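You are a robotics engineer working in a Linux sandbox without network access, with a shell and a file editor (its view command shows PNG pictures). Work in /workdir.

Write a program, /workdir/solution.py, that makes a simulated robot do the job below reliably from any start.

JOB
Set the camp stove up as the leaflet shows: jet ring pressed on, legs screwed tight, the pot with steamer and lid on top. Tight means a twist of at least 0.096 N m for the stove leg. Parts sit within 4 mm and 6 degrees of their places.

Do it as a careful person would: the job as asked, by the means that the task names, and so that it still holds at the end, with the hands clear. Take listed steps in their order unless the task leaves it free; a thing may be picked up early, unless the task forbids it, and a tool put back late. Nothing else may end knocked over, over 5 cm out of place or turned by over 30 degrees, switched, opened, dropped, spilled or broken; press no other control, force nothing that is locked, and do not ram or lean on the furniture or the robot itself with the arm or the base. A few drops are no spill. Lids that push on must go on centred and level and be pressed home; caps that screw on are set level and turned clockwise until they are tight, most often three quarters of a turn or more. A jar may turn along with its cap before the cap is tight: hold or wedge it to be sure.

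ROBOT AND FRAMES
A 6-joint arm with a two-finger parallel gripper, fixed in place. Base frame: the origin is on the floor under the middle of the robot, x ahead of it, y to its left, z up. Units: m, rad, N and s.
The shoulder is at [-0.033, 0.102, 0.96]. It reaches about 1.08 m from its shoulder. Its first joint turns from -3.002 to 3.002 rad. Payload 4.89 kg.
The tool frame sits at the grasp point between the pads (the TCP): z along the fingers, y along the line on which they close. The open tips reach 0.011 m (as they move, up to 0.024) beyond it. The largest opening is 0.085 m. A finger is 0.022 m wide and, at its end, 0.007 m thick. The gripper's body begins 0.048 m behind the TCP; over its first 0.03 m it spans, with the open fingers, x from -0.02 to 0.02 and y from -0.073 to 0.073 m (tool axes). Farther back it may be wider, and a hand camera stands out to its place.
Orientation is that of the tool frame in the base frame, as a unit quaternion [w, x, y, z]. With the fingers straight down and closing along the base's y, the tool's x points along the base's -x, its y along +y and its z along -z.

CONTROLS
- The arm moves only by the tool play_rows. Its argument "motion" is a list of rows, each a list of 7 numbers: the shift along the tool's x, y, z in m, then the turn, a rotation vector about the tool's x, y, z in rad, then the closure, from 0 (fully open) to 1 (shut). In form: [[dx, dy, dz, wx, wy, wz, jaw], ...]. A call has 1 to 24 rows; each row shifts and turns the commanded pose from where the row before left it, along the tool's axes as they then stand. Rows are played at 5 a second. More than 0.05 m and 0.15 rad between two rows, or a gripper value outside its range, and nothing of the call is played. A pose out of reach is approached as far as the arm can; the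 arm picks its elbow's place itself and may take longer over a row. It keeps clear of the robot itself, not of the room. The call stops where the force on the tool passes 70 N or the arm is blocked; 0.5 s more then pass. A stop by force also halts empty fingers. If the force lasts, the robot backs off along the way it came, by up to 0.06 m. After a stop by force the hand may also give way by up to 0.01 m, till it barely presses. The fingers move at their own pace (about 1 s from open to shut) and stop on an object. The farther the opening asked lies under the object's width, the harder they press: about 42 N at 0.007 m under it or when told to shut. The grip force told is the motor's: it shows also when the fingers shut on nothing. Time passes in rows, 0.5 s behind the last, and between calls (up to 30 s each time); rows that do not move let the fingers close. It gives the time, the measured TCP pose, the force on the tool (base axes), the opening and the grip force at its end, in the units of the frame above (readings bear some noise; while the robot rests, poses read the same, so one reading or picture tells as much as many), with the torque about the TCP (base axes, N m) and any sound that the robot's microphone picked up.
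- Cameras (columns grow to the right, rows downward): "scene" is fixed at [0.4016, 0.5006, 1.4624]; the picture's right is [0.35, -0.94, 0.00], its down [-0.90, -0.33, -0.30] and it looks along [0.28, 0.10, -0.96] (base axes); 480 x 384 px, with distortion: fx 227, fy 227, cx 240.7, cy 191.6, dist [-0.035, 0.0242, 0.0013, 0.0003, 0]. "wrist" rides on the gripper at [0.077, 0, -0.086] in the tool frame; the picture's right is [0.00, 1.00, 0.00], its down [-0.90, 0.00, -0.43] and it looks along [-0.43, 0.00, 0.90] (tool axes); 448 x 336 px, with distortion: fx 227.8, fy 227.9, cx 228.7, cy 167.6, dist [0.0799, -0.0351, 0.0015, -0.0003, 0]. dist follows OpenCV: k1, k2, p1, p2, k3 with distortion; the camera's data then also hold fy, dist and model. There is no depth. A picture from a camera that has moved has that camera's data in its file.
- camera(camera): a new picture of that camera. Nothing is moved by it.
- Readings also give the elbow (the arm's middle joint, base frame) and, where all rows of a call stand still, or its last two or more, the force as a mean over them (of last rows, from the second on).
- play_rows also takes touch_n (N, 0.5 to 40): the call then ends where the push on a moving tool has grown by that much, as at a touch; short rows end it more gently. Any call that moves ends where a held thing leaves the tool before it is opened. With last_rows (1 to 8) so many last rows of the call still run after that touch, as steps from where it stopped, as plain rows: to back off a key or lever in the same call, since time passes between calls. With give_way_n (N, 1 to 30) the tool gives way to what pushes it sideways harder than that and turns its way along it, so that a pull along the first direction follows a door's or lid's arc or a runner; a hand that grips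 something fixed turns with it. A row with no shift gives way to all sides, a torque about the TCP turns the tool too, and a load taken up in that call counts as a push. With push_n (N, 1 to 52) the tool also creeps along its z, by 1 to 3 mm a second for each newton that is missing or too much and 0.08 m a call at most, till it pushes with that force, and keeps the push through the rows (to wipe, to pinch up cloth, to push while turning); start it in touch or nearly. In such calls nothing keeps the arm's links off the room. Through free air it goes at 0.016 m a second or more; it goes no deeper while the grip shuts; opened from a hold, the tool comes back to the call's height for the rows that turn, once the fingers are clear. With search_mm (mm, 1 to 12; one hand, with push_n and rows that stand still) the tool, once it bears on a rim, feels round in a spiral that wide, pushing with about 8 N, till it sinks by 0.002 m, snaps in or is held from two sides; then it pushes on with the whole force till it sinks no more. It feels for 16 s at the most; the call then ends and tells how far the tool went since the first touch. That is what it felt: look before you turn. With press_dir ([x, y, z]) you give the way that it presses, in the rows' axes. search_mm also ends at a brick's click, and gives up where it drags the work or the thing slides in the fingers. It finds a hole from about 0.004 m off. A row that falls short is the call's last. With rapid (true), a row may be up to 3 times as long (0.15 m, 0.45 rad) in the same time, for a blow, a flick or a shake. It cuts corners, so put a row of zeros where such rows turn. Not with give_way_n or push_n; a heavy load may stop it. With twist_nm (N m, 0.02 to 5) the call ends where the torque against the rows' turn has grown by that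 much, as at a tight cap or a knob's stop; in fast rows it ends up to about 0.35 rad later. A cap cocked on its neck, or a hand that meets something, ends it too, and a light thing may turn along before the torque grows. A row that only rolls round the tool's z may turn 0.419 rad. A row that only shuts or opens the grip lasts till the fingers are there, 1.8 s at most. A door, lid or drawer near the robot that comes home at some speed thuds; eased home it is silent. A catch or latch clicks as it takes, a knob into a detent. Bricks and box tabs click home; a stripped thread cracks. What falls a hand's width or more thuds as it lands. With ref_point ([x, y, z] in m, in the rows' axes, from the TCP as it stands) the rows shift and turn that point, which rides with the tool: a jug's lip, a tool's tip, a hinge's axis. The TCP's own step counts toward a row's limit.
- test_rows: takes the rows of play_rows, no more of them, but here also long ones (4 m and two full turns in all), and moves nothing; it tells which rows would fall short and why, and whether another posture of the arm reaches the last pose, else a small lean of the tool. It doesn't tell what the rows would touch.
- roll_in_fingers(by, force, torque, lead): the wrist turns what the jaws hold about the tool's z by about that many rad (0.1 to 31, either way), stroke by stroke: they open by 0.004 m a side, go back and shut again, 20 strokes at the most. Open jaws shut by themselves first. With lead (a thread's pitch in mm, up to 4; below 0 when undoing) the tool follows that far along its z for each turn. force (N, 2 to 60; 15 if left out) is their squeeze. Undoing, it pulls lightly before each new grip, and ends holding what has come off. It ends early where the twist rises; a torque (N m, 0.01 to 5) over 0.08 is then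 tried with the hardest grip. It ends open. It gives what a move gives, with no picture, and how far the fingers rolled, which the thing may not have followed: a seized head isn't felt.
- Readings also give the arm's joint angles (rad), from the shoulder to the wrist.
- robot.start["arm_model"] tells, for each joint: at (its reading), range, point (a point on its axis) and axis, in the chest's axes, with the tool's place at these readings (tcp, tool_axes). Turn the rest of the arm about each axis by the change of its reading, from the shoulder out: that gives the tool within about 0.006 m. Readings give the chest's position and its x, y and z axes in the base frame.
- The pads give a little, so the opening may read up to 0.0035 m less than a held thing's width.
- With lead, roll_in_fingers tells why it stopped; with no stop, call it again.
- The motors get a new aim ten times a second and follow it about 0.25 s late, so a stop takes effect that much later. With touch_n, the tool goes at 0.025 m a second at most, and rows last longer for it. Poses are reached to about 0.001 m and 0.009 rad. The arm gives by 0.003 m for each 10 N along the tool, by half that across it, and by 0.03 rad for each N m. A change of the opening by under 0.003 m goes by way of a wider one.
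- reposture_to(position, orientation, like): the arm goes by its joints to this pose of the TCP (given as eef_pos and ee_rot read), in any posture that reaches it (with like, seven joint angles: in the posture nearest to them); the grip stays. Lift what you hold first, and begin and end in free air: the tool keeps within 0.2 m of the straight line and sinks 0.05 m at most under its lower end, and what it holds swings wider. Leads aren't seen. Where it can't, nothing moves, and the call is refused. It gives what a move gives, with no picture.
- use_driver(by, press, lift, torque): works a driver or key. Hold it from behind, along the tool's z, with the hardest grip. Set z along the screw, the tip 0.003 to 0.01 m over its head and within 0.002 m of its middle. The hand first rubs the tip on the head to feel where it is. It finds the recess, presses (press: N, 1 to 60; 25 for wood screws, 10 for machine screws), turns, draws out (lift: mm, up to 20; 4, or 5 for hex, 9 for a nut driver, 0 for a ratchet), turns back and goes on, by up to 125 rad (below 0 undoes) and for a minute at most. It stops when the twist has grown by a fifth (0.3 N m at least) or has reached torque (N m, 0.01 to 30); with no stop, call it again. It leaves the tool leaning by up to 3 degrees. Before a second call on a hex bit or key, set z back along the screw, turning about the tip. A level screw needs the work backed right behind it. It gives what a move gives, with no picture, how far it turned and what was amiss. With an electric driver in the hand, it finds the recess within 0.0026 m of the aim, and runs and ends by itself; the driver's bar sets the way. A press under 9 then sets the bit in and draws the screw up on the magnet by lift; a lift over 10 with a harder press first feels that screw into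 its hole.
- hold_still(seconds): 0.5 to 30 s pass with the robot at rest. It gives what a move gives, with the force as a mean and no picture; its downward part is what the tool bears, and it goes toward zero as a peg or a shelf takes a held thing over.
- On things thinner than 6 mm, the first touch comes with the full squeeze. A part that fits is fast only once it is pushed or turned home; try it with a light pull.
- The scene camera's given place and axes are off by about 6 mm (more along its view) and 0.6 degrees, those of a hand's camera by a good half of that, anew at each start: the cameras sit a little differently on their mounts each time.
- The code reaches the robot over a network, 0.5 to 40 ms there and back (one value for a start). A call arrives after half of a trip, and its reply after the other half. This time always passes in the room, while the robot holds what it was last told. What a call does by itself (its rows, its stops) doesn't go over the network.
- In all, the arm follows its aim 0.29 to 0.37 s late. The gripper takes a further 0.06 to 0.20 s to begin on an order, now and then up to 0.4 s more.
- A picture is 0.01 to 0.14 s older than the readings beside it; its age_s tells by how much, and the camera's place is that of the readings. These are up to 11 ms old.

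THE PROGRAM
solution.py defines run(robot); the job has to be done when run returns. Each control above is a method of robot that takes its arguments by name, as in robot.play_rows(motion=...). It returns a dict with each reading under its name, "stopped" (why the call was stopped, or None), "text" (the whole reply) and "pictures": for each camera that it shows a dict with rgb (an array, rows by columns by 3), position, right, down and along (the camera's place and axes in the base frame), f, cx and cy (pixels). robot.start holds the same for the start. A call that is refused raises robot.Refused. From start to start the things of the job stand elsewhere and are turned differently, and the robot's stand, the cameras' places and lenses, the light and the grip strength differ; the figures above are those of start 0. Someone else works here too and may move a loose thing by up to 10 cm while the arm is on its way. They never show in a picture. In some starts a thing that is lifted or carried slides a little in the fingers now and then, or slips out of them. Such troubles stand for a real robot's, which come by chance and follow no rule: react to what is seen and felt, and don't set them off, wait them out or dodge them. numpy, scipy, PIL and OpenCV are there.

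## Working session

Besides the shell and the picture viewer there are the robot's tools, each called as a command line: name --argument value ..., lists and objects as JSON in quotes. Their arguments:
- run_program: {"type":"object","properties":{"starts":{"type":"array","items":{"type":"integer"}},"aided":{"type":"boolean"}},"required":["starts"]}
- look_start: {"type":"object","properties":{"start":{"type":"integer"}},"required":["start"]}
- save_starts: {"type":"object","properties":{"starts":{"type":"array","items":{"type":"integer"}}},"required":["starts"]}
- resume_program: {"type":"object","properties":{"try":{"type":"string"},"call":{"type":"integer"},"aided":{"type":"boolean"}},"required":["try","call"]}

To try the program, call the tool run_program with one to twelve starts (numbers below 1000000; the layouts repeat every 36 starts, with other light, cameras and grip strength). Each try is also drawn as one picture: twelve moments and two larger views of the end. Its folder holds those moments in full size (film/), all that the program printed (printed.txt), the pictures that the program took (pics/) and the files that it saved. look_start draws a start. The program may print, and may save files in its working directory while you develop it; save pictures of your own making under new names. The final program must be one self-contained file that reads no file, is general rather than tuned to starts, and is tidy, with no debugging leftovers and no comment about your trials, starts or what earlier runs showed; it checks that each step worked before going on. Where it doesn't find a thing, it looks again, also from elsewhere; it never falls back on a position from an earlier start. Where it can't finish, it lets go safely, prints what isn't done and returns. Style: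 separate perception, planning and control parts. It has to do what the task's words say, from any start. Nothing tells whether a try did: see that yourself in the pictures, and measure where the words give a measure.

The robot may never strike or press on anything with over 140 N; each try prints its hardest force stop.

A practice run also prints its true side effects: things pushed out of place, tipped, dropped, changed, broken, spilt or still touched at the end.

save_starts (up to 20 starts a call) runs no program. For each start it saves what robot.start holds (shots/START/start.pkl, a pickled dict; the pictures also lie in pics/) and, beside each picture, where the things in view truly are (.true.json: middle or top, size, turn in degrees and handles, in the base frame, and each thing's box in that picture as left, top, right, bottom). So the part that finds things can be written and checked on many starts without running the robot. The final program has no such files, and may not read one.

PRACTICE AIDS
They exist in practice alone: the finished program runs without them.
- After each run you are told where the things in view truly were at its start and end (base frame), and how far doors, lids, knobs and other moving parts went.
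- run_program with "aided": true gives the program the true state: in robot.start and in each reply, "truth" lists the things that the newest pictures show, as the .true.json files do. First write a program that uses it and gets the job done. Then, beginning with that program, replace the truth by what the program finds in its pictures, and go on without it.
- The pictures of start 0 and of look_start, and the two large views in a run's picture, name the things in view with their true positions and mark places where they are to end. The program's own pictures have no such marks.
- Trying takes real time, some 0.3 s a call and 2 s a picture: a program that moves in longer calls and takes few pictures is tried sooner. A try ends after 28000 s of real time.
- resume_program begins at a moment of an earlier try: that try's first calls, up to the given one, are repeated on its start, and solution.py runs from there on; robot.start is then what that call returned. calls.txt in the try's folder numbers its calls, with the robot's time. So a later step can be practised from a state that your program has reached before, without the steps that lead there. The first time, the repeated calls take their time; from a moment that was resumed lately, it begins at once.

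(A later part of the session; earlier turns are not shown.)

View /workdir/v/m_scene0.png

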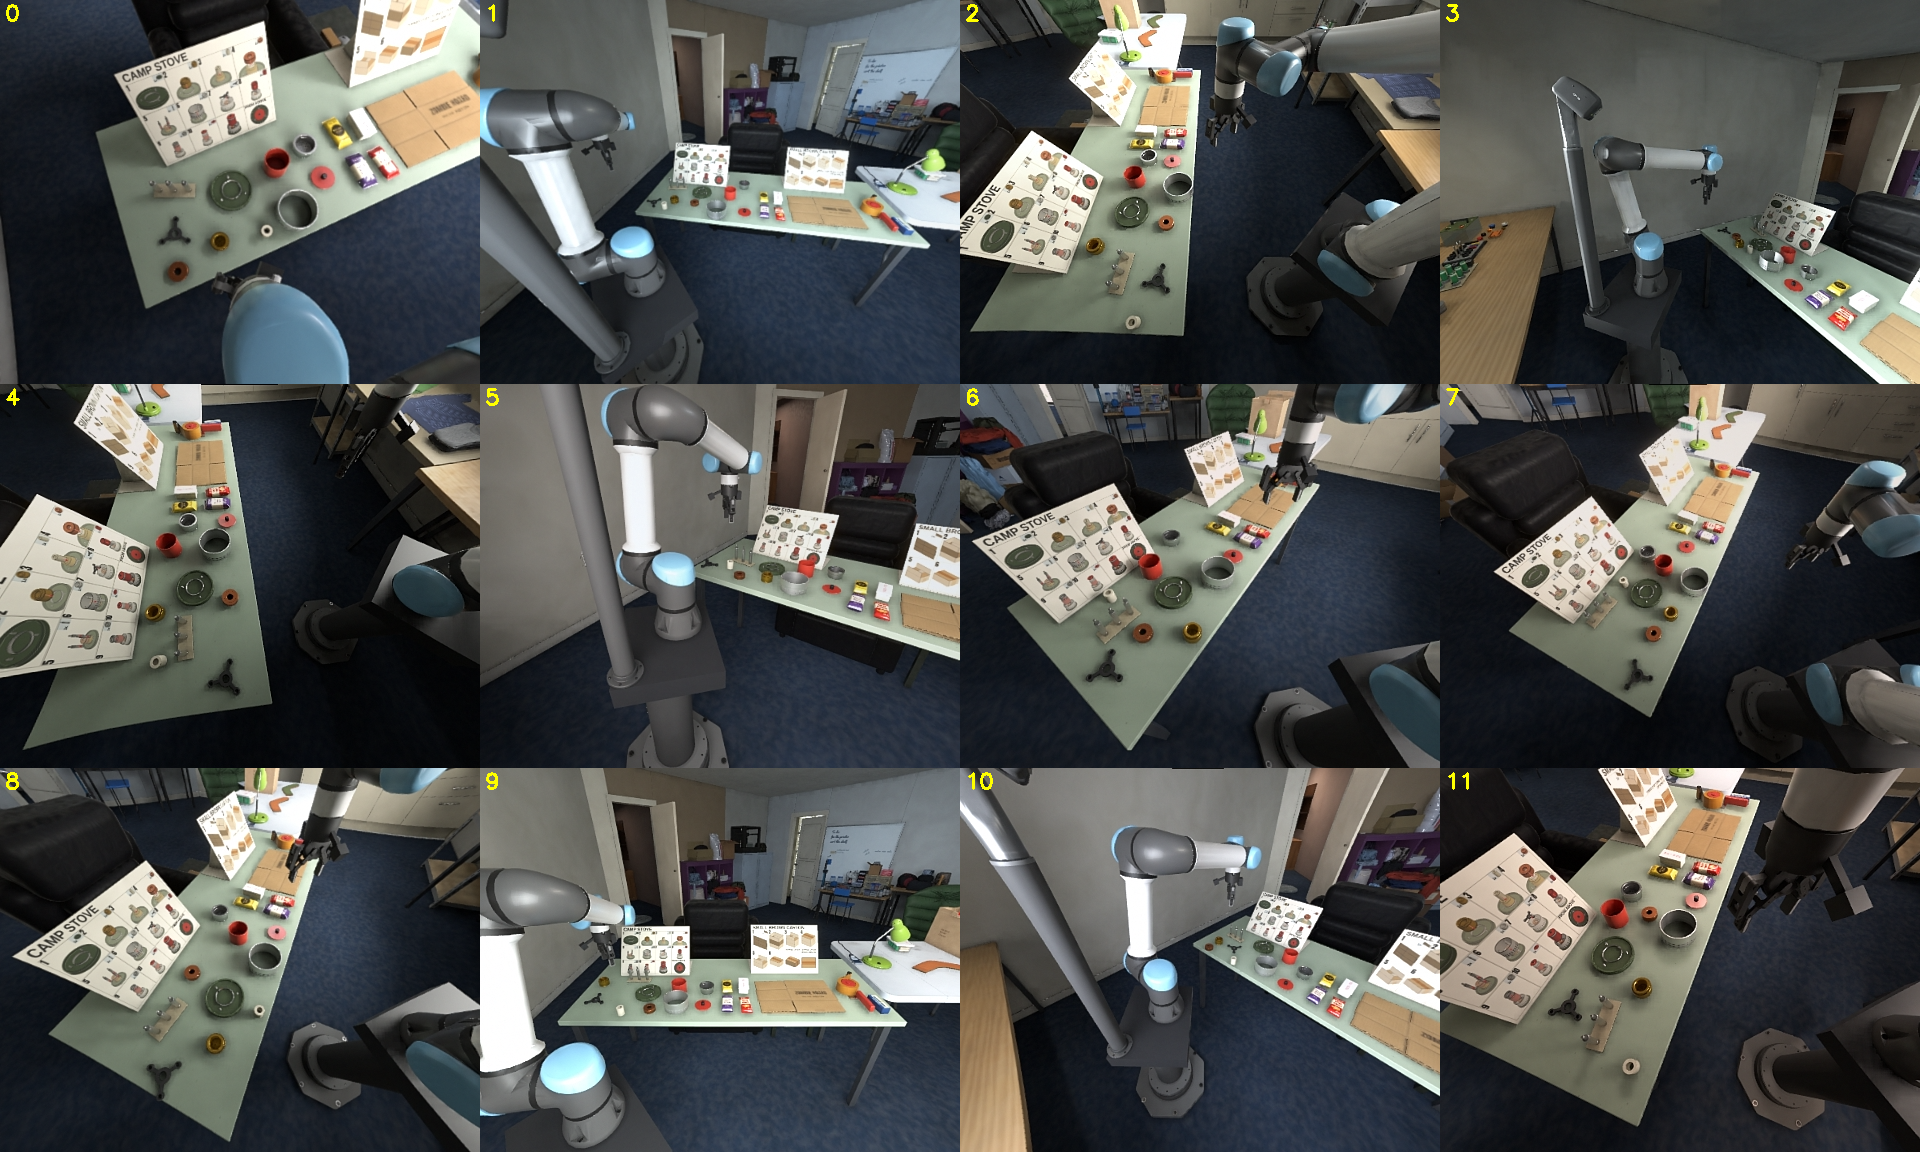

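View /workdir/v/m_wrist0.png

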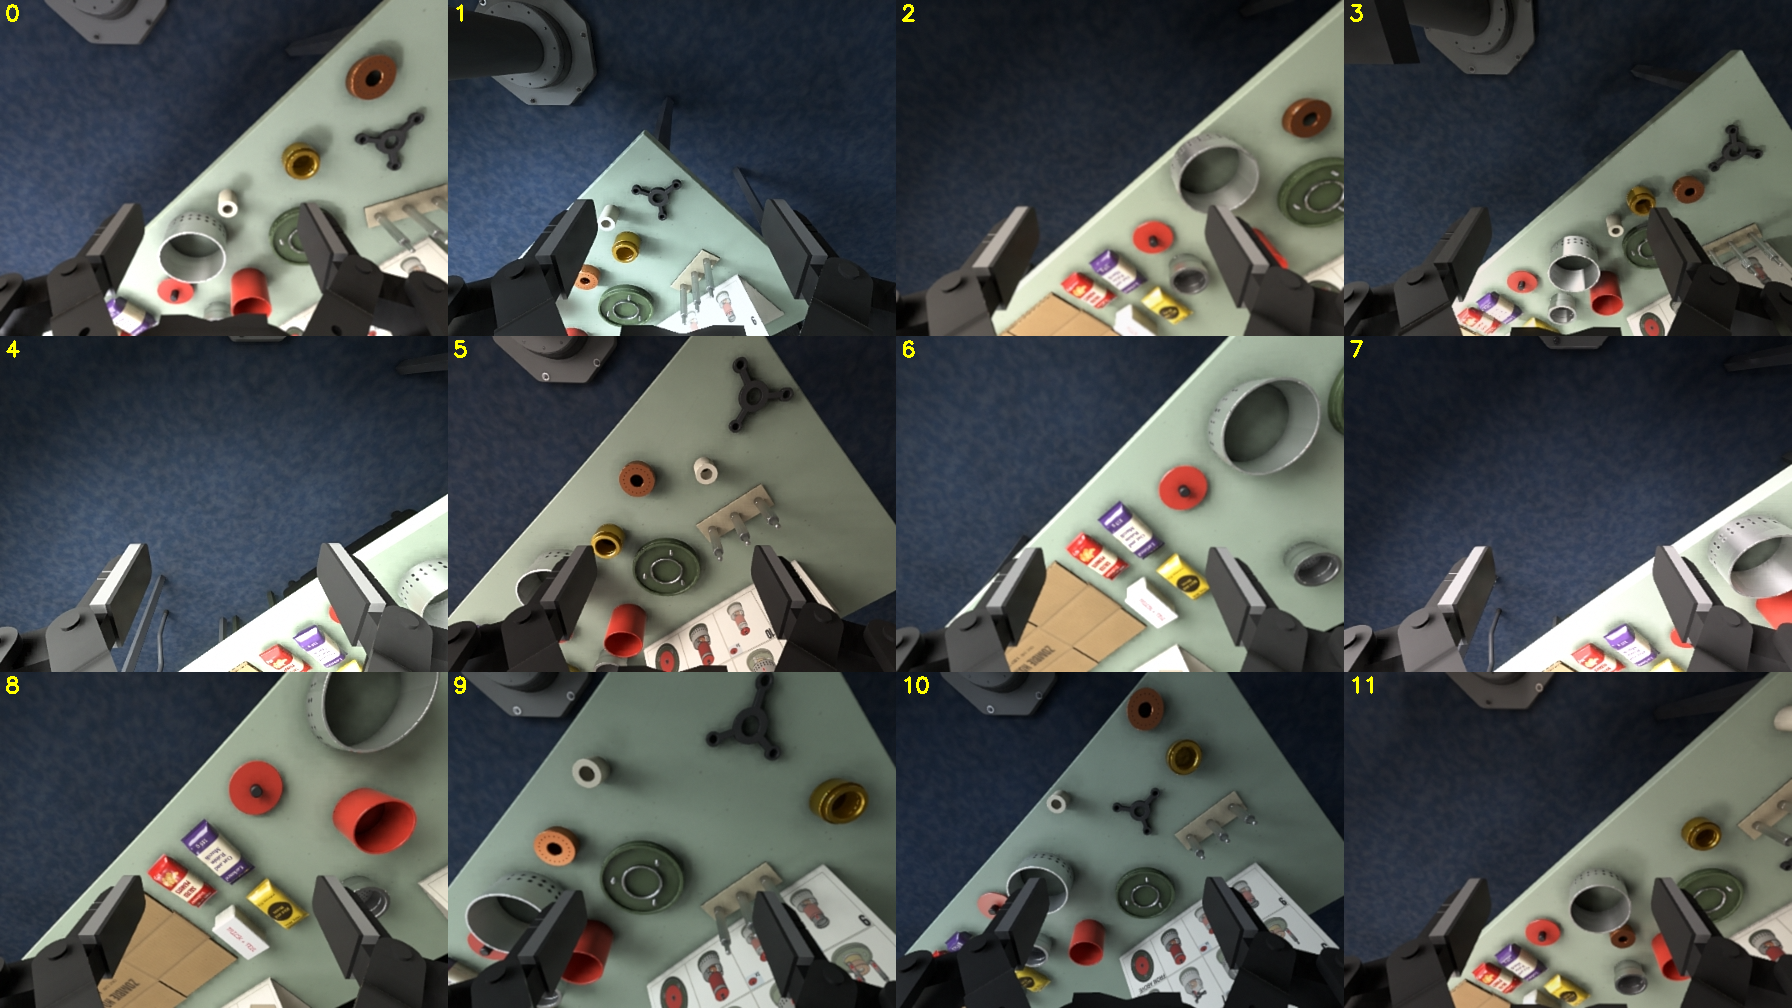

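```bash
cd /workdir; cat > dev/tab.py <<'E'
import json,numpy as np,cv2
from collections import defaultdict
D=defaultdict(list)
for i in range(40):
    t=json.load(open(f'shots/{i}/pics/000_scene.true.json'))['things']
    w=json.load(open(f'shots/{i}/pics/000_wrist.true.json'))['things']
    seen=[]
    for a in t+w:
        k=(a['name'],tuple(a['centre']))
        if k in seen: continue
        seen.append(k); D[a['name']].append((i,a))
for n,l in D.items():
    c=np.array([a['centre'] for i,a in l]); s=np.array([a['size'] for i,a in l]); 
    print(n,len(l),'centre',c.min(0),c.max(0),'size',s.min(0),s.max(0), set(tuple(a['foot_top_z']) for i,a in l), set(k for i,a in l for k in a))
    print('   r',np.hypot(c[:,0],c[:,1]).min().round(3),np.hypot(c[:,0],c[:,1]).max().round(3))
for i in range(40):
    print(i,[(n[:8],a['centre'][:2],a['yaw']) for n in ['stove foot','stove leg'] for j,a in D[n] if j==i])
im=np.full((1200,1200,3),255,np.uint8)
cols=[(0,128,0),(0,180,220),(150,150,150),(255,0,0),(0,0,0),(0,0,255),(255,0,255),(100,100,255),(0,100,200),(255,200,0)]
for k,(n,l) in enumerate(D.items()):
    cv2.putText(im,n,(10,20+20*k),0,.6,cols[k],2)
    for i,a in l:
        x,y=a['centre'][:2]
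        cv2.circle(im,(int(1050-y*1000),int(1150-x*1000)),4,cols[k],-1)
cv2.circle(im,(1050,1150),10,(0,0,0),2)
cv2.imwrite('v/lay.png',im)
E
python3 dev/tab.py; python3 -c "import mujoco; print(mujoco)"
```

```text
stove foot 40 centre [0.345 0.377 0.751] [0.74  0.683 0.751] size [0.136 0.136 0.023] [0.136 0.136 0.023] {(0.74, 0.763)} {'foot_top_z', 'size', 'box', 'centre', 'tilt', 'name', 'yaw'}
   r 0.633 0.935
brass burner 40 centre [0.21  0.287 0.758] [0.749 0.816 0.758] size [0.056 0.056 0.036] [0.056 0.056 0.036] {(0.74, 0.776)} {'foot_top_z', 'size', 'box', 'centre', 'tilt', 'name', 'yaw'}
   r 0.53 1.032
wick tube 39 centre [0.137 0.369 0.76 ] [0.718 0.764 0.76 ] size [0.033 0.031 0.04 ] [0.033 0.031 0.04 ] {(0.74, 0.78)} {'foot_top_z', 'size', 'box', 'centre', 'tilt', 'name', 'yaw'}
   r 0.507 0.917
wind shield 40 centre [0.333 0.17  0.769] [0.762 0.502 0.769] size [0.12  0.12  0.058] [0.12  0.12  0.058] {(0.74, 0.798)} {'foot_top_z', 'size', 'box', 'centre', 'tilt', 'name', 'yaw'}
   r 0.565 0.82
trivet 40 centre [0.117 0.486 0.745] [0.54  0.869 0.745] size [0.095 0.085 0.01 ] [0.095 0.085 0.01 ] {(0.74, 0.75)} {'foot_top_z', 'size', 'box', 'centre', 'tilt', 'name', 'yaw'}
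   r 0.58 1.023
enamel pot 40 centre [0.358 0.302 0.773] [0.925 0.609 0.773] size [0.079 0.079 0.066] [0.079 0.079 0.066] {(0.74, 0.806)} {'foot_top_z', 'size', 'box', 'centre', 'tilt', 'name', 'yaw'}
   r 0.585 1.051
steamer basket 40 centre [0.473 0.191 0.76 ] [0.974 0.628 0.76 ] size [0.079 0.079 0.04 ] [0.079 0.079 0.04 ] {(0.74, 0.78)} {'foot_top_z', 'size', 'box', 'centre', 'tilt', 'name', 'yaw'}
   r 0.599 1.049
pot lid 40 centre [0.513 0.088 0.753] [0.856 0.491 0.753] size [0.081 0.081 0.027] [0.081 0.081 0.027] {(0.74, 0.767)} {'foot_top_z', 'size', 'box', 'centre', 'tilt', 'name', 'yaw'}
   r 0.625 0.88
jet ring 40 centre [0.198 0.352 0.75 ] [0.737 0.956 0.75 ] size [0.057 0.057 0.02 ] [0.057 0.057 0.02 ] {(0.74, 0.76)} {'foot_top_z', 'size', 'box', 'centre', 'tilt', 'name', 'yaw'}
   r 0.547 1.022
stove leg 119 centre [0.214 0.512 0.789] [0.69  0.863 0.789] size [0.016 0.016 0.088] [0.016 0.016 0.088] {(0.745, 0.833)} {'foot_top_z', 'size', 'box', 'centre', 'tilt', 'name', 'yaw'}
   r 0.713 0.966
breakfast muesli pack 10 centre [0.709 0.048 0.756] [0.885 0.19  0.756] size [0.056 0.125 0.032] [0.056 0.125 0.032] {(0.74, 0.772)} {'foot_top_z', 'size', 'box', 'centre', 'tilt', 'name', 'yaw'}
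   r 0.719 0.898
leg holder 12 centre [0.24  0.537 0.748] [0.619 0.822 0.748] size [0.136 0.048 0.016] [0.136 0.048 0.016] {(0.74, 0.756)} {'foot_top_z', 'size', 'box', 'centre', 'tilt', 'name', 'yaw'}
   r 0.723 0.92
snack peanut pack 7 centre [ 0.769 -0.019  0.752] [0.91  0.123 0.752] size [0.054 0.12  0.024] [0.054 0.12  0.024] {(0.74, 0.764)} {'foot_top_z', 'size', 'box', 'centre', 'tilt', 'name', 'yaw'}
   r 0.771 0.918
trail meal pack 3 centre [0.821 0.228 0.753] [0.892 0.299 0.753] size [0.054 0.118 0.026] [0.054 0.118 0.026] {(0.74, 0.766)} {'foot_top_z', 'size', 'box', 'centre', 'tilt', 'name', 'yaw'}
   r 0.852 0.921
mini lunch box 2 centre [0.88  0.16  0.759] [0.88  0.231 0.759] size [0.056 0.106 0.039] [0.056 0.106 0.039] {(0.74, 0.779)} {'foot_top_z', 'size', 'box', 'centre', 'tilt', 'name', 'yaw'}
   r 0.894 0.91
leaflet 1 centre [0.667 0.696 0.873] [0.667 0.696 0.873] size [0.42  0.193 0.265] [0.42  0.193 0.265] {(0.74, 1.005)} {'foot_top_z', 'size', 'box', 'centre', 'tilt', 'name', 'yaw'}
   r 0.964 0.964
0 [('stove fo', [0.594, 0.602], -53.0), ('stove le', [0.509, 0.821], -68.0), ('stove le', [0.527, 0.777], -68.0), ('stove le', [0.545, 0.732], -68.0)]
1 [('stove fo', [0.585, 0.457], -45.0), ('stove le', [0.436, 0.648], -32.0), ('stove le', [0.477, 0.622], -32.0), ('stove le', [0.518, 0.597], -32.0)]
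2 [('stove fo', [0.699, 0.442], -32.0), ('stove le', [0.495, 0.632], -51.0), ('stove le', [0.526, 0.595], -51.0), ('stove le', [0.556, 0.558], -51.0)]
3 [('stove fo', [0.565, 0.578], -43.0), ('stove le', [0.526, 0.802], -54.0), ('stove le', [0.554, 0.763], -54.0), ('stove le', [0.583, 0.724], -54.0)]
4 [('stove fo', [0.666, 0.447], -50.0), ('stove le', [0.535, 0.62], -42.0), ('stove le', [0.571, 0.589], -42.0), ('stove le', [0.607, 0.557], -42.0)]
5 [('stove fo', [0.574, 0.437], -43.0), ('stove le', [0.425, 0.6], -53.0), ('stove le', [0.455, 0.562], -53.0), ('stove le', [0.484, 0.524], -53.0)]
6 [('stove fo', [0.481, 0.534], -132.0), ('stove le', [0.357, 0.751], -50.0), ('stove le', [0.388, 0.715], -50.0), ('stove le', [0.419, 0.678], -50.0)]
7 [('stove fo', [0.636, 0.495], -45.0), ('stove le', [0.585, 0.724], -50.0), ('stove le', [0.615, 0.687], -50.0), ('stove le', [0.646, 0.65], -50.0)]
8 [('stove fo', [0.411, 0.484], 52.0), ('stove le', [0.387, 0.717], -53.0), ('stove le', [0.415, 0.679], -53.0), ('stove le', [0.444, 0.64], -53.0)]
9 [('stove fo', [0.479, 0.486], 55.0), ('stove le', [0.478, 0.686], -47.0), ('stove le', [0.511, 0.651], -47.0), ('stove le', [0.544, 0.616], -47.0)]
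10 [('stove fo', [0.621, 0.543], -155.0), ('stove le', [0.415, 0.704], -49.0), ('stove le', [0.446, 0.667], -49.0), ('stove le', [0.478, 0.631], -49.0)]
11 [('stove fo', [0.625, 0.559], 41.0), ('stove le', [0.387, 0.669], -37.0), ('stove le', [0.425, 0.64], -37.0), ('stove le', [0.463, 0.61], -37.0)]
12 [('stove fo', [0.65, 0.61], -8.0), ('stove le', [0.476, 0.806], -50.0), ('stove le', [0.507, 0.769], -50.0), ('stove le', [0.538, 0.733], -50.0)]
13 [('stove fo', [0.691, 0.606], 117.0), ('stove le', [0.465, 0.694], -55.0), ('stove le', [0.492, 0.654], -55.0), ('stove le', [0.52, 0.615], -55.0)]
14 [('stove fo', [0.551, 0.439], 47.0), ('stove le', [0.557, 0.684], -49.0), ('stove le', [0.588, 0.648], -49.0), ('stove le', [0.62, 0.611], -49.0)]
15 [('stove fo', [0.69, 0.631], -50.0), ('stove le', [0.524, 0.768], -37.0), ('stove le', [0.562, 0.739], -37.0), ('stove le', [0.601, 0.71], -37.0)]
16 [('stove fo', [0.691, 0.544], -35.0), ('stove le', [0.547, 0.699], -50.0), ('stove le', [0.578, 0.662], -50.0), ('stove le', [0.609, 0.626], -50.0)]
17 [('stove fo', [0.678, 0.542], 54.0), ('stove le', [0.528, 0.688], -45.0), ('stove le', [0.562, 0.654], -45.0), ('stove le', [0.596, 0.62], -45.0)]
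18 [('stove fo', [0.589, 0.611], 165.0), ('stove le', [0.351, 0.736], -34.0), ('stove le', [0.391, 0.71], -34.0), ('stove le', [0.431, 0.683], -34.0)]
19 [('stove fo', [0.594, 0.396], -44.0), ('stove le', [0.532, 0.622], -55.0), ('stove le', [0.559, 0.583], -55.0), ('stove le', [0.587, 0.544], -55.0)]
20 [('stove fo', [0.636, 0.424], -45.0), ('stove le', [0.542, 0.616], -65.0), ('stove le', [0.562, 0.573], -65.0), ('stove le', [0.583, 0.53], -65.0)]
21 [('stove fo', [0.74, 0.491], -147.0), ('stove le', [0.612, 0.687], -35.0), ('stove le', [0.651, 0.659], -35.0), ('stove le', [0.69, 0.631], -35.0)]
22 [('stove fo', [0.636, 0.636], -45.0), ('stove le', [0.439, 0.737], -17.0), ('stove le', [0.485, 0.723], -17.0), ('stove le', [0.531, 0.709], -17.0)]
23 [('stove fo', [0.582, 0.572], -149.0), ('stove le', [0.447, 0.779], -44.0), ('stove le', [0.481, 0.746], -44.0), ('stove le', [0.516, 0.713], -44.0)]
24 [('stove fo', [0.545, 0.616], -52.0), ('stove le', [0.407, 0.803], -33.0), ('stove le', [0.488, 0.751], -33.0)]
25 [('stove fo', [0.709, 0.562], -56.0), ('stove le', [0.542, 0.697], -49.0), ('stove le', [0.574, 0.66], -49.0), ('stove le', [0.605, 0.624], -49.0)]
26 [('stove fo', [0.581, 0.491], -52.0), ('stove le', [0.44, 0.702], -47.0), ('stove le', [0.473, 0.667], -47.0), ('stove le', [0.505, 0.632], -47.0)]
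27 [('stove fo', [0.509, 0.377], -151.0), ('stove le', [0.514, 0.708], -47.0), ('stove le', [0.547, 0.673], -47.0), ('stove le', [0.58, 0.638], -47.0)]
28 [('stove fo', [0.679, 0.508], 52.0), ('stove le', [0.573, 0.728], -39.0), ('stove le', [0.61, 0.698], -39.0), ('stove le', [0.647, 0.668], -39.0)]
29 [('stove fo', [0.636, 0.411], -44.0), ('stove le', [0.536, 0.616], -44.0), ('stove le', [0.57, 0.582], -44.0), ('stove le', [0.605, 0.549], -44.0)]
30 [('stove fo', [0.527, 0.392], 47.0), ('stove le', [0.521, 0.605], -43.0), ('stove le', [0.556, 0.572], -43.0), ('stove le', [0.591, 0.539], -43.0)]
31 [('stove fo', [0.718, 0.492], 26.0), ('stove le', [0.587, 0.716], -48.0), ('stove le', [0.619, 0.68], -48.0), ('stove le', [0.65, 0.644], -48.0)]
32 [('stove fo', [0.535, 0.4], -47.0), ('stove le', [0.551, 0.561], -31.0), ('stove le', [0.592, 0.537], -31.0), ('stove le', [0.633, 0.512], -31.0)]
33 [('stove fo', [0.583, 0.517], -54.0), ('stove le', [0.477, 0.758], -56.0), ('stove le', [0.503, 0.718], -56.0), ('stove le', [0.53, 0.678], -56.0)]
34 [('stove fo', [0.345, 0.683], -36.0), ('stove le', [0.214, 0.863], -57.0), ('stove le', [0.24, 0.822], -57.0), ('stove le', [0.266, 0.782], -57.0)]
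35 [('stove fo', [0.504, 0.518], 130.0), ('stove le', [0.494, 0.694], -35.0), ('stove le', [0.533, 0.666], -35.0), ('stove le', [0.572, 0.639], -35.0)]
36 [('stove fo', [0.594, 0.602], -53.0), ('stove le', [0.509, 0.821], -68.0), ('stove le', [0.527, 0.777], -68.0), ('stove le', [0.545, 0.732], -68.0)]
37 [('stove fo', [0.585, 0.457], -45.0), ('stove le', [0.436, 0.648], -32.0), ('stove le', [0.477, 0.622], -32.0), ('stove le', [0.518, 0.597], -32.0)]
38 [('stove fo', [0.699, 0.442], -32.0), ('stove le', [0.495, 0.632], -51.0), ('stove le', [0.526, 0.595], -51.0), ('stove le', [0.556, 0.558], -51.0)]
39 [('stove fo', [0.565, 0.578], -43.0), ('stove le', [0.526, 0.802], -54.0), ('stove le', [0.554, 0.763], -54.0), ('stove le', [0.582, 0.725], -54.0)]
  File "/workdir/dev/tab.py", line 21, in <module>
    cv2.putText(im,n,(10,20+20*k),0,.6,cols[k],2)
                                       ~~~~^^^
IndexError: list index out of range
```

View /workdir/v/lay.png

```text
The path /workdir/v/lay.png does not exist. Please provide a valid path.
```

```bash
cd /workdir; sed -i 's/^cols=\(.*\)$/cols=\1+[(200,200,200)]*10/' dev/tab.py; cat >> dev/tab.py <<'E'
for n,l in D.items():
    print(n,sorted([(round(float(np.hypot(a['centre'][0]-.06,a['centre'][1])),3),i) for i,a in l if i<36])[::-1][:10])
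print(D['leaflet'],D['leg holder'][:3])
E
python3 dev/tab.py | tail -18
```

```text
39 [('stove fo', [0.565, 0.578], -43.0), ('stove le', [0.526, 0.802], -54.0), ('stove le', [0.554, 0.763], -54.0), ('stove le', [0.582, 0.725], -54.0)]
stove foot [(0.892, 15), (0.875, 13), (0.859, 25), (0.858, 22), (0.849, 12), (0.839, 21), (0.833, 16), (0.822, 31), (0.822, 17), (0.808, 18)]
brass burner [(0.996, 21), (0.9, 18), (0.887, 33), (0.878, 4), (0.864, 2), (0.849, 20), (0.823, 27), (0.806, 9), (0.764, 15), (0.734, 28)]
wick tube [(0.872, 26), (0.871, 7), (0.866, 6), (0.858, 4), (0.832, 20), (0.824, 29), (0.806, 22), (0.751, 35), (0.725, 12), (0.715, 2)]
wind shield [(0.766, 14), (0.764, 31), (0.735, 22), (0.734, 13), (0.715, 4), (0.689, 16), (0.685, 21), (0.677, 33), (0.669, 3), (0.666, 0)]
trivet [(0.993, 25), (0.975, 22), (0.907, 17), (0.9, 12), (0.879, 23), (0.861, 11), (0.852, 13), (0.798, 0), (0.785, 34), (0.784, 35)]
enamel pot [(0.999, 12), (0.926, 31), (0.918, 15), (0.906, 22), (0.9, 21), (0.893, 25), (0.892, 4), (0.889, 28), (0.874, 13), (0.869, 11)]
steamer basket [(0.994, 25), (0.98, 15), (0.975, 13), (0.962, 28), (0.954, 21), (0.94, 14), (0.938, 31), (0.931, 17), (0.925, 16), (0.903, 11)]
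pot lid [(0.822, 31), (0.803, 7), (0.801, 28), (0.799, 21), (0.773, 22), (0.766, 25), (0.765, 16), (0.765, 0), (0.761, 19), (0.758, 14)]
jet ring [(0.988, 14), (0.987, 22), (0.966, 34), (0.94, 29), (0.923, 18), (0.836, 28), (0.817, 35), (0.799, 15), (0.783, 11), (0.768, 31)]
stove leg [(0.936, 0), (0.928, 3), (0.909, 3), (0.907, 12), (0.907, 0), (0.897, 15), (0.894, 7), (0.893, 15), (0.893, 15), (0.893, 3)]
breakfast muesli pack [(0.839, 25), (0.829, 2), (0.813, 15), (0.799, 14), (0.76, 27), (0.729, 26), (0.721, 30), (0.676, 6), (0.66, 8)]
leg holder [(0.88, 31), (0.841, 34), (0.824, 17), (0.817, 35), (0.792, 9), (0.774, 29), (0.771, 10), (0.767, 19), (0.756, 32), (0.687, 5)]
snack peanut pack [(0.859, 15), (0.852, 14), (0.781, 26), (0.779, 30), (0.719, 6), (0.711, 8)]
trail meal pack [(0.863, 26), (0.818, 6), (0.795, 8)]
mini lunch box [(0.852, 6), (0.835, 8)]
leaflet [(0.924, 9)]
[(9, {'name': 'leaflet', 'centre': [0.667, 0.696, 0.873], 'size': [0.42, 0.193, 0.265], 'yaw': -44.0, 'tilt': 0, 'foot_top_z': [0.74, 1.005], 'box': [141, 158, 212, 208]})] [(5, {'name': 'leg holder', 'centre': [0.455, 0.562, 0.748], 'size': [0.136, 0.048, 0.016], 'yaw': -53.0, 'tilt': 0, 'foot_top_z': [0.74, 0.756], 'box': [251, 174, 275, 183]}), (9, {'name': 'leg holder', 'centre': [0.511, 0.651, 0.748], 'size': [0.136, 0.048, 0.016], 'yaw': -47.0, 'tilt': 0, 'foot_top_z': [0.74, 0.756], 'box': [146, 209, 172, 214]}), (10, {'name': 'leg holder', 'centre': [0.446, 0.667, 0.748], 'size': [0.136, 0.048, 0.016], 'yaw': -49.0, 'tilt': 0, 'foot_top_z': [0.74, 0.756], 'box': [267, 165, 284, 175]})]
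```

View /workdir/v/lay.png

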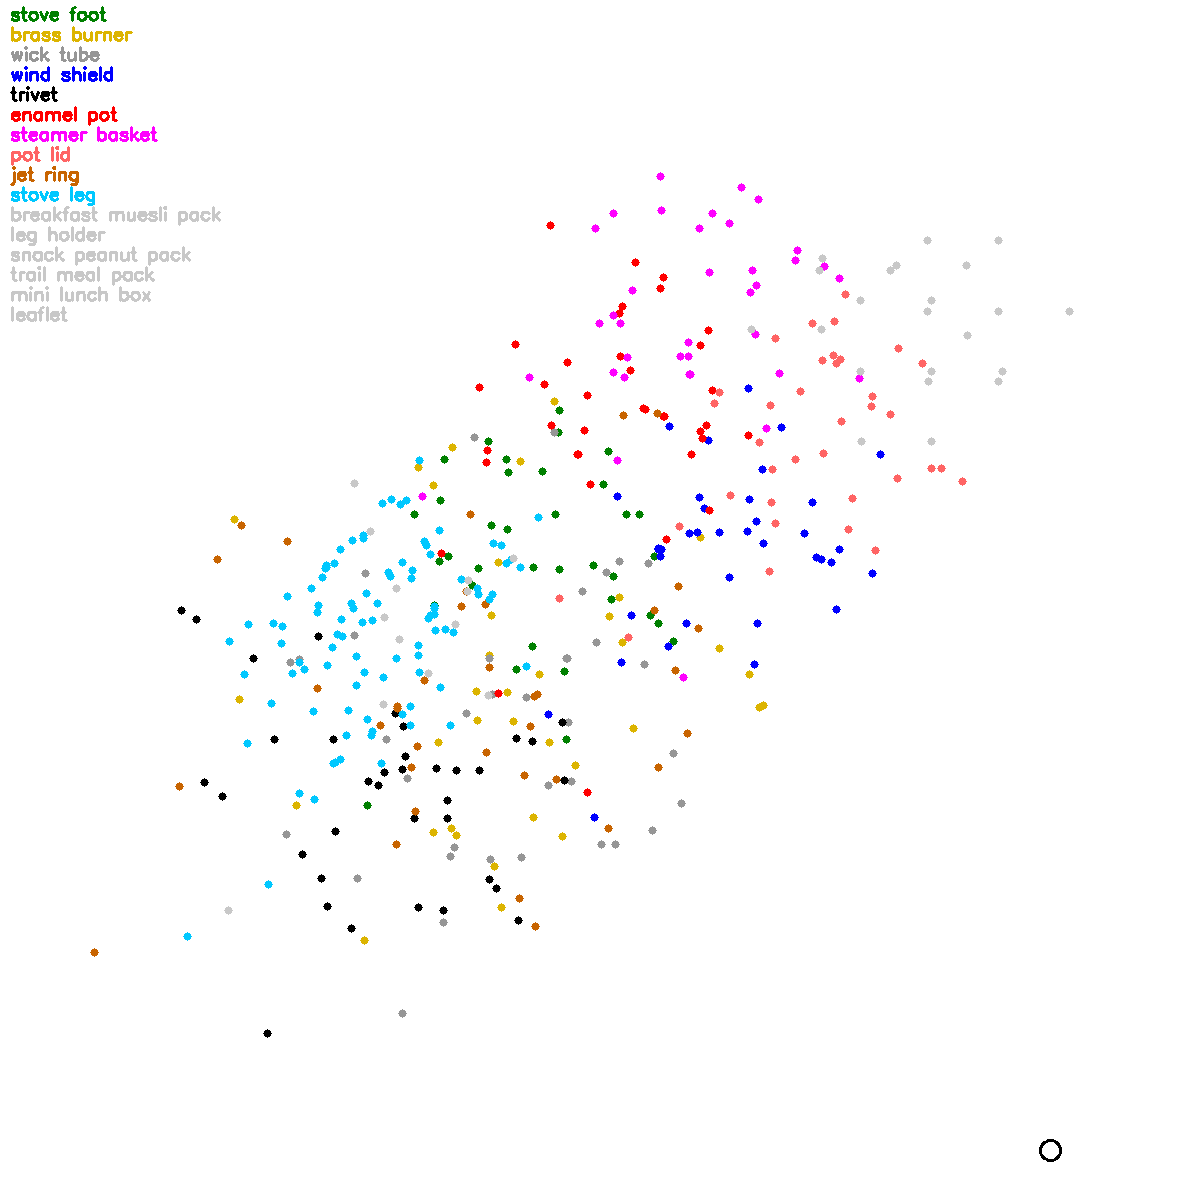

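```bash
cd /workdir; cat > dev/lib0.py <<'E'
import numpy as np, pickle, time
from scipy.spatial.transform import Rotation as Rot
def q2R(q): return Rot.from_quat([q[1],q[2],q[3],q[0]]).as_matrix()
def R2q(R):
    x,y,z,w=Rot.from_matrix(R).as_quat(); return [w,x,y,z]
DOWN=np.array([[-1,0,0],[0,1,0],[0,0,-1.]])
def Rz(a): return Rot.from_rotvec([0,0,a]).as_matrix()
def Ry(a): return Rot.from_rotvec([0,a,0]).as_matrix()
def Rx(a): return Rot.from_rotvec([a,0,0]).as_matrix()
def tool(yaw,pitch=0): return Rz(yaw)@Ry(-pitch)@DOWN
class Arm:
    def __init__(s,robot):
        s.r=robot; s.take(robot.start); s.jaw=0; s.shots=[]
    def take(s,o):
        s.o=o; s.p=np.array(o['eef_pos']); s.R=q2R(o['ee_rot']); return o
    def rows(s,p,R,step=.045,ang=.14,p0=None,R0=None):
        p0=s.p if p0 is None else p0; R0=s.R if R0 is None else R0
        rv=Rot.from_matrix(R0.T@R).as_rotvec(); d=np.array(p)-p0
        n=max(1,int(np.ceil(max(np.linalg.norm(d)/step,np.linalg.norm(rv)/ang))))
        out=[];Rc=R0
        for i in range(n):
            out.append([*(Rc.T@d/n),*(rv/n),s.jaw]); Rc=Rc@Rot.from_rotvec(rv/n).as_matrix()
        return [[float(v) for v in r] for r in out]
    def go(s,p,R=None,step=.045,**k):
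        R=s.R if R is None else R
        rows=s.rows(p,R,step)
        while rows:
            o=s.take(s.r.play_rows(motion=rows[:24],**k)); rows=rows[24:]
            if o['stopped']: print('STOP',o['stopped']); break
        return o
    def grip(s,j):
        s.jaw=j; return s.take(s.r.play_rows(motion=[[0,0,0,0,0,0,j]]))
    def snap(s,name):
        o=s.r.camera(camera='wrist'); pic=o['pictures']['wrist']
        s.shots.append((name,pic,{k:v for k,v in o.items() if k!='pictures'})); return pic
    def save(s): pickle.dump(s.shots,open('shots.pkl','wb'))
CAM=np.array([.077,0,-.086]); ALONG=np.array([-.43,0,.903])
def view(target,dist,yaw,pitch):
    R=tool(yaw,pitch); c=np.array(target)-R@ALONG*dist
    return c-R@CAM,R
E
cat dev/lib0.py > solution.py; cat >> solution.py <<'E'
def run(robot):
    a=Arm(robot)
    print(robot.start.get('truth'))
    yaw=np.radians(46)
    c=np.array([.667,.696,.873]); n=np.array([np.cos(yaw),np.sin(yaw),0]); t=np.array([-n[1],n[0],0])
    o=a.go(a.p+[0,0,.05]); print(o['text']); print(o.keys(), o['pictures'].keys())
    a.grip(0)
    for k,(dt,dz) in enumerate([(0,0.02),(.13,.06),(.04,.06),(-.05,.06),(-.14,.06),(-.14,-.01),(-.05,-.01),(.04,-.01),(.13,-.01),(.13,-.08),(.04,-.08),(-.05,-.08),(-.14,-.08)]):
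        p,R=view(c+t*dt+[0,0,dz]-n*(0.0-dz*.6),.26 if k==0 else .19,yaw,.45 if dz>-.05 else .35)
        print(p)
        o=a.go(p,R); print(a.p-p, Rot.from_matrix(a.R.T@R).as_rotvec(),o['clock'])
        a.snap('leaf%d'%k)
    print(a.shots[-1][2])
    a.save()
E
```

```text
(no output)
```

run_program --starts '[9]' --aided true

```text
start 9: the program ran to its end; ended at 22 s after 28 calls; force stops 0; side effects: none; picture: runs/004_start9/film.png
truly, at the start (base frame, m): stove foot middle [0.479, 0.486, 0.751], turned 55.0 degrees; brass burner middle [0.345, 0.754, 0.758], turned -42.0 degrees; wick tube middle [0.306, 0.435, 0.76], turned -43.0 degrees; wind shield middle [0.527, 0.293, 0.769], turned -45.0 degrees; trivet middle [0.243, 0.632, 0.745], turned 78.0 degrees; enamel pot middle [0.611, 0.384, 0.773], turned 133.0 degrees; steamer basket middle [0.722, 0.284, 0.76], turned -71.0 degrees; pot lid middle [0.621, 0.202, 0.753], turned -35.0 degrees; jet ring middle [0.417, 0.363, 0.75], turned -137.0 degrees; stove leg middle [0.478, 0.686, 0.789], turned -47.0 degrees; stove leg middle [0.511, 0.651, 0.789], turned -47.0 degrees; stove leg middle [0.544, 0.616, 0.789], turned -47.0 degrees; leg holder middle [0.511, 0.651, 0.748], turned -47.0 degrees; leaflet middle [0.667, 0.696, 0.873], turned -44.0 degrees
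truly, at the end (base frame, m): stove foot middle [0.479, 0.486, 0.751], turned 55.0 degrees; brass burner middle [0.345, 0.754, 0.758], turned -42.0 degrees; wick tube middle [0.306, 0.435, 0.76], turned -43.0 degrees; wind shield middle [0.527, 0.293, 0.769], turned -45.0 degrees; trivet middle [0.243, 0.632, 0.745], turned 78.0 degrees; enamel pot middle [0.611, 0.384, 0.773], turned 133.0 degrees; steamer basket middle [0.722, 0.284, 0.76], turned -71.0 degrees; pot lid middle [0.621, 0.202, 0.753], turned -35.0 degrees; jet ring middle [0.417, 0.363, 0.75], turned -137.0 degrees; stove leg middle [0.478, 0.686, 0.789], turned -47.0 degrees; stove leg middle [0.511, 0.651, 0.789], turned -47.0 degrees; stove leg middle [0.544, 0.616, 0.789], turned -47.0 degrees; leaflet middle [0.667, 0.696, 0.873], turned -44.0 degrees; leg holder middle [0.511, 0.651, 0.748], turned -47.0 degrees; trail meal pack middle [0.821, 0.228, 0.753], turned -43.0 degrees; mini lunch box middle [0.88, 0.16, 0.759], turned -48.0 degrees
 0.00064385 0.0012295 ] [-0.00089031 -0.0032987   0.00015992] 20.4
[0.71091451 0.5399369  0.8717705 ]
[-0.00041451 -0.0013369  -0.0013705 ] [-0.00383242  0.00427209  0.00147365] 22.4
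{'stopped': None, 'text': 'taken', 'taken': '', 'truth': [{'name': 'stove foot', 'centre': [0.479, 0.486, 0.751], 'size': [0.136, 0.136, 0.023], 'yaw': 55.0, 'tilt': 0, 'foot_top_z': [0.74, 0.763]}, {'name': 'brass burner', 'centre': [0.345, 0.754, 0.758], 'size': [0.056, 0.056, 0.036], 'yaw': -42.0, 'tilt': 0, 'foot_top_z': [0.74, 0.776]}, {'name': 'wick tube', 'centre': [0.306, 0.435, 0.76], 'size': [0.033, 0.031, 0.04], 'yaw': -43.0, 'tilt': 0, 'foot_top_z': [0.74, 0.78]}, {'name': 'wind shield', 'centre': [0.527, 0.293, 0.769], 'size': [0.12, 0.12, 0.058], 'yaw': -45.0, 'tilt': 0, 'foot_top_z': [0.74, 0.798]}, {'name': 'trivet', 'centre': [0.243, 0.632, 0.745], 'size': [0.095, 0.085, 0.01], 'yaw': 78.0, 'tilt': 0, 'foot_top_z': [0.74, 0.75]}, {'name': 'enamel pot', 'centre': [0.611, 0.384, 0.773], 'size': [0.079, 0.079, 0.066], 'yaw': 133.0, 'tilt': 0, 'foot_top_z': [0.74, 0.806]}, {'name': 'steamer basket', 'centre': [0.722, 0.284, 0.76], 'size': [0.079, 0.079, 0.04], 'yaw': -71.0, 'tilt': 0, 'foot_top_z': [0.74, 0.78]}, {'name': 'pot lid', 'centre': [0.621, 0.202, 0.753], 'size': [0.081, 0.081, 0.027], 'yaw': -35.0, 'tilt': 0, 'foot_top_z': [0.74, 0.767]}, {'name': 'jet ring', 'centre': [0.417, 0.363, 0.75], 'size': [0.057, 0.057, 0.02], 'yaw': -137.0, 'tilt': 0, 'foot_top_z': [0.74, 0.76]}, {'name': 'stove leg', 'centre': [0.478, 0.686, 0.789], 'size': [0.016, 0.016, 0.088], 'yaw': -47.0, 'tilt': 0, 'foot_top_z': [0.745, 0.833]}, {'name': 'stove leg', 'centre': [0.511, 0.651, 0.789], 'size': [0.016, 0.016, 0.088], 'yaw': -47.0, 'tilt': 0, 'foot_top_z': [0.745, 0.833]}, {'name': 'stove leg', 'centre': [0.544, 0.616, 0.789], 'size': [0.016, 0.016, 0.088], 'yaw': -47.0, 'tilt': 0, 'foot_top_z': [0.745, 0.833]}, {'name': 'leaflet', 'centre': [0.667, 0.696, 0.873], 'size':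 [0.42, 0.193, 0.265], 'yaw': -44.0, 'tilt': 0, 'foot_top_z': [0.74, 1.005]}, {'name': 'leg holder', 'centre': [0.511, 0.651, 0.748], 'size': [0.136, 0.048, 0.016], 'yaw': -47.0, 'tilt': 0, 'foot_top_z': [0.74, 0.756]}, {'name': 'trail meal pack', 'centre': [0.821, 0.228, 0.753], 'size': [0.054, 0.118, 0.026], 'yaw': -43.0, 'tilt': 0, 'foot_top_z': [0.74, 0.766]}, {'name': 'mini lunch box', 'centre': [0.88, 0.16, 0.759], 'size': [0.056, 0.106, 0.039], 'yaw': -48.0, 'tilt': 0, 'foot_top_z': [0.74, 0.779]}]}
```

```bash
cd /workdir; ls -R runs/004_start9 | head -70; cut -c1-600 runs/004_start9/printed.txt | head -60; cat runs/004_start9/calls.txt | cut -c1-200 | head -8
cat > dev/show.py <<'E'
import pickle,sys,numpy as np,cv2
from PIL import Image
sh=pickle.load(open(sys.argv[1]+'/shots.pkl','rb'))
out=sys.argv[2]; sc=float(sys.argv[3]); nc=int(sys.argv[4])
sel=sys.argv[5:] 
ims=[]
for i,(n,p,o) in enumerate(sh):
    if sel and str(i) not in sel and not any(n.startswith(s) for s in sel): continue
    im=cv2.resize(p['rgb'],None,fx=sc,fy=sc,interpolation=cv2.INTER_CUBIC)
    cv2.putText(im,f'{i} {n}',(5,20),0,0.6,(255,255,0),2); ims.append(im)
while len(ims)%nc: ims.append(ims[0]*0)
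Image.fromarray(np.vstack([np.hstack(ims[r:r+nc]) for r in range(0,len(ims),nc)])).save(out)
E
python3 dev/show.py runs/004_start9 v/a.png 1 4
```

```text
runs/004_start9:
calls.txt
film
film.png
pics
printed.txt
shots.pkl
solution.py

runs/004_start9/film:
00_0s.png
01_0s.png
02_5s.png
03_5s.png
04_5s.png
05_12s.png
06_12s.png
07_18s.png
08_18s.png
09_18s.png
10_22s.png
11_22s.png

runs/004_start9/pics:
000_scene.json
000_scene.png
000_wrist.json
000_wrist.png
004_wrist.json
004_wrist.png
007_wrist.json
007_wrist.png
009_wrist.json
009_wrist.png
011_wrist.json
011_wrist.png
013_wrist.json
013_wrist.png
016_wrist.json
016_wrist.png
018_wrist.json
018_wrist.png
020_wrist.json
020_wrist.png
022_wrist.json
022_wrist.png
025_wrist.json
025_wrist.png
027_wrist.json
027_wrist.png
029_wrist.json
029_wrist.png
031_wrist.json
031_wrist.png
[{'name': 'stove foot', 'centre': [0.479, 0.486, 0.751], 'size': [0.136, 0.136, 0.023], 'yaw': 55.0, 'tilt': 0, 'foot_top_z': [0.74, 0.763]}, {'name': 'brass burner', 'centre': [0.345, 0.754, 0.758], 'size': [0.056, 0.056, 0.036], 'yaw': -42.0, 'tilt': 0, 'foot_top_z': [0.74, 0.776]}, {'name': 'wick tube', 'centre': [0.306, 0.435, 0.76], 'size': [0.033, 0.031, 0.04], 'yaw': -43.0, 'tilt': 0, 'foot_top_z': [0.74, 0.78]}, {'name': 'wind shield', 'centre': [0.527, 0.293, 0.769], 'size': [0.12, 0.12, 0.058], 'yaw': -45.0, 'tilt': 0, 'foot_top_z': [0.74, 0.798]}, {'name': 'trivet', 'centre': [0.243
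clock: 1.1
eef_pos: [0.337, 0.5377, 1.0296]
ee_rot: [0.001, 0.0, 1.0, 0.0]
wrist_force: [-0.8, 0.2, -0.6]
wrist_torque: [0.0, 0.02, 0.01]
width: 0.0853
gripper_force: 0.1
joint angles: [0.873, 0.264, 0.0, 1.564, 1.827, 1.571, 0.871]
elbow: [0.1225, 0.0913, 1.3668]
joints allow a turn about the tool's z of: [2.094, -3.84]
chest position: [-0.0001, -0.0001, 0.96]
chest axes: [[1.0, 0.0, 0.0], [0.0, 1.0, 0.0], [0.0, 0.0, 1.0]]
dict_keys(['stopped', 'text', 'clock', 'eef_pos', 'ee_rot', 'wrist_force', 'wrist_torque', 'width', 'gripper_force', 'joint angles', 'elbow', "joints allow a turn about the tool's z of", 'chest position', 'chest axes', 'truth', 'pictures']) dict_keys([])
[0.60861415 0.63553968 1.01183172]
[0.00018585 0.00116032 0.00226828] [ 0.00065714 -0.00289832 -0.00048718] 4.0
[0.56969848 0.78238367 1.00800692]
[-0.00119848  0.00061633 -0.00380692] [-0.00230947 -0.00169202 -0.00169668] 5.4
[0.63443906 0.71986442 1.00800692]
[0.00026094 0.00043558 0.00039308] [ 0.00127911 -0.00016863 -0.00251764] 6.9
[0.69917964 0.65734517 1.00800692]
[ 1.02035837e-03 -4.51674159e-05  4.93079462e-04] [0.00071468 0.00098811 0.00676776] 9.0
[0.76392022 0.59482591 1.00800692]
[-0.00042022  0.00057409  0.00069308] [-0.0024869   0.00033885  0.00103405] 10.1
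[0.73474457 0.56461364 0.93800692]
[-1.54457210e-03  8.63575397e-05 -2.10692054e-03] [ 0.00266336  0.00076744 -0.00472373] 12.1
[0.67000399 0.6271329  0.93800692]
[-0.00070399 -0.0018329   0.00059308] [-0.00307052  0.00010236 -0.00152204] 14.0
[0.60526341 0.68965215 0.93800692]
[0.00173659 0.00084785 0.00149308] [ 3.27108270e-03 -4.45966825e-05  6.18348126e-03] 15.3
[0.54052283 0.7521714  0.93800692]
[-0.00072283 -0.0004714  -0.00020692] [ 0.00127911 -0.00016863 -0.00251764] 16.6
[0.51669277 0.72749466 0.8717705 ]
[ 1.40723141e-03 -1.09465565e-03  2.94966567e-05] [ 0.0020556   0.00490548 -0.00143723] 17.8
[0.58143335 0.6649754  0.8717705 ]
[-0.00123335  0.0003246  -0.0006705 ] [-0.00089031 -0.0032987   0.00015992] 19.0
[0.64617393 0.60245615 0.8717705 ]
[0.00182607 0.00064385 0.0012295 ] [-0.00089031 -0.0032987   0.00015992] 20.4
[0.71091451 0.5399369  0.8717705 ]
[-0.00041451 -0.0013369  -0.0013705 ] [-0.00383242  0.00427209  0.00147365] 22.4
{'stopped': None, 'text': 'taken', 'taken': '', 'truth': [{'name': 'stove foot', 'centre': [0.479, 0.486, 0.751], 'size': [0.136, 0.136, 0.023], 'yaw': 55.0, 'tilt': 0, 'foot_top_z': [0.74, 0.763]}, {'name': 'brass burner', 'centre': [0.345, 0.754, 0.758], 'size': [0.056, 0.056, 0.036], 'yaw': -42.0, 'tilt': 0, 'foot_top_z': [0.74, 0.776]}, {'name': 'wick tube', 'centre': [0.306, 0.435, 0.76], 'size': [0.033, 0.031, 0.04], 'yaw': -43.0, 'tilt': 0, 'foot_top_z': [0.74, 0.78]}, {'name': 'wind shield', 'centre': [0.527, 0.293, 0.769], 'size': [0.12, 0.12, 0.058], 'yaw': -45.0, 'tilt': 0, 'foot_to
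1 1.1 s play_rows
2 1.9 s play_rows
3 4.0 s play_rows
4 4.0 s camera
5 5.4 s play_rows
6 5.5 s camera
7 6.9 s play_rows
8 6.9 s camera
```

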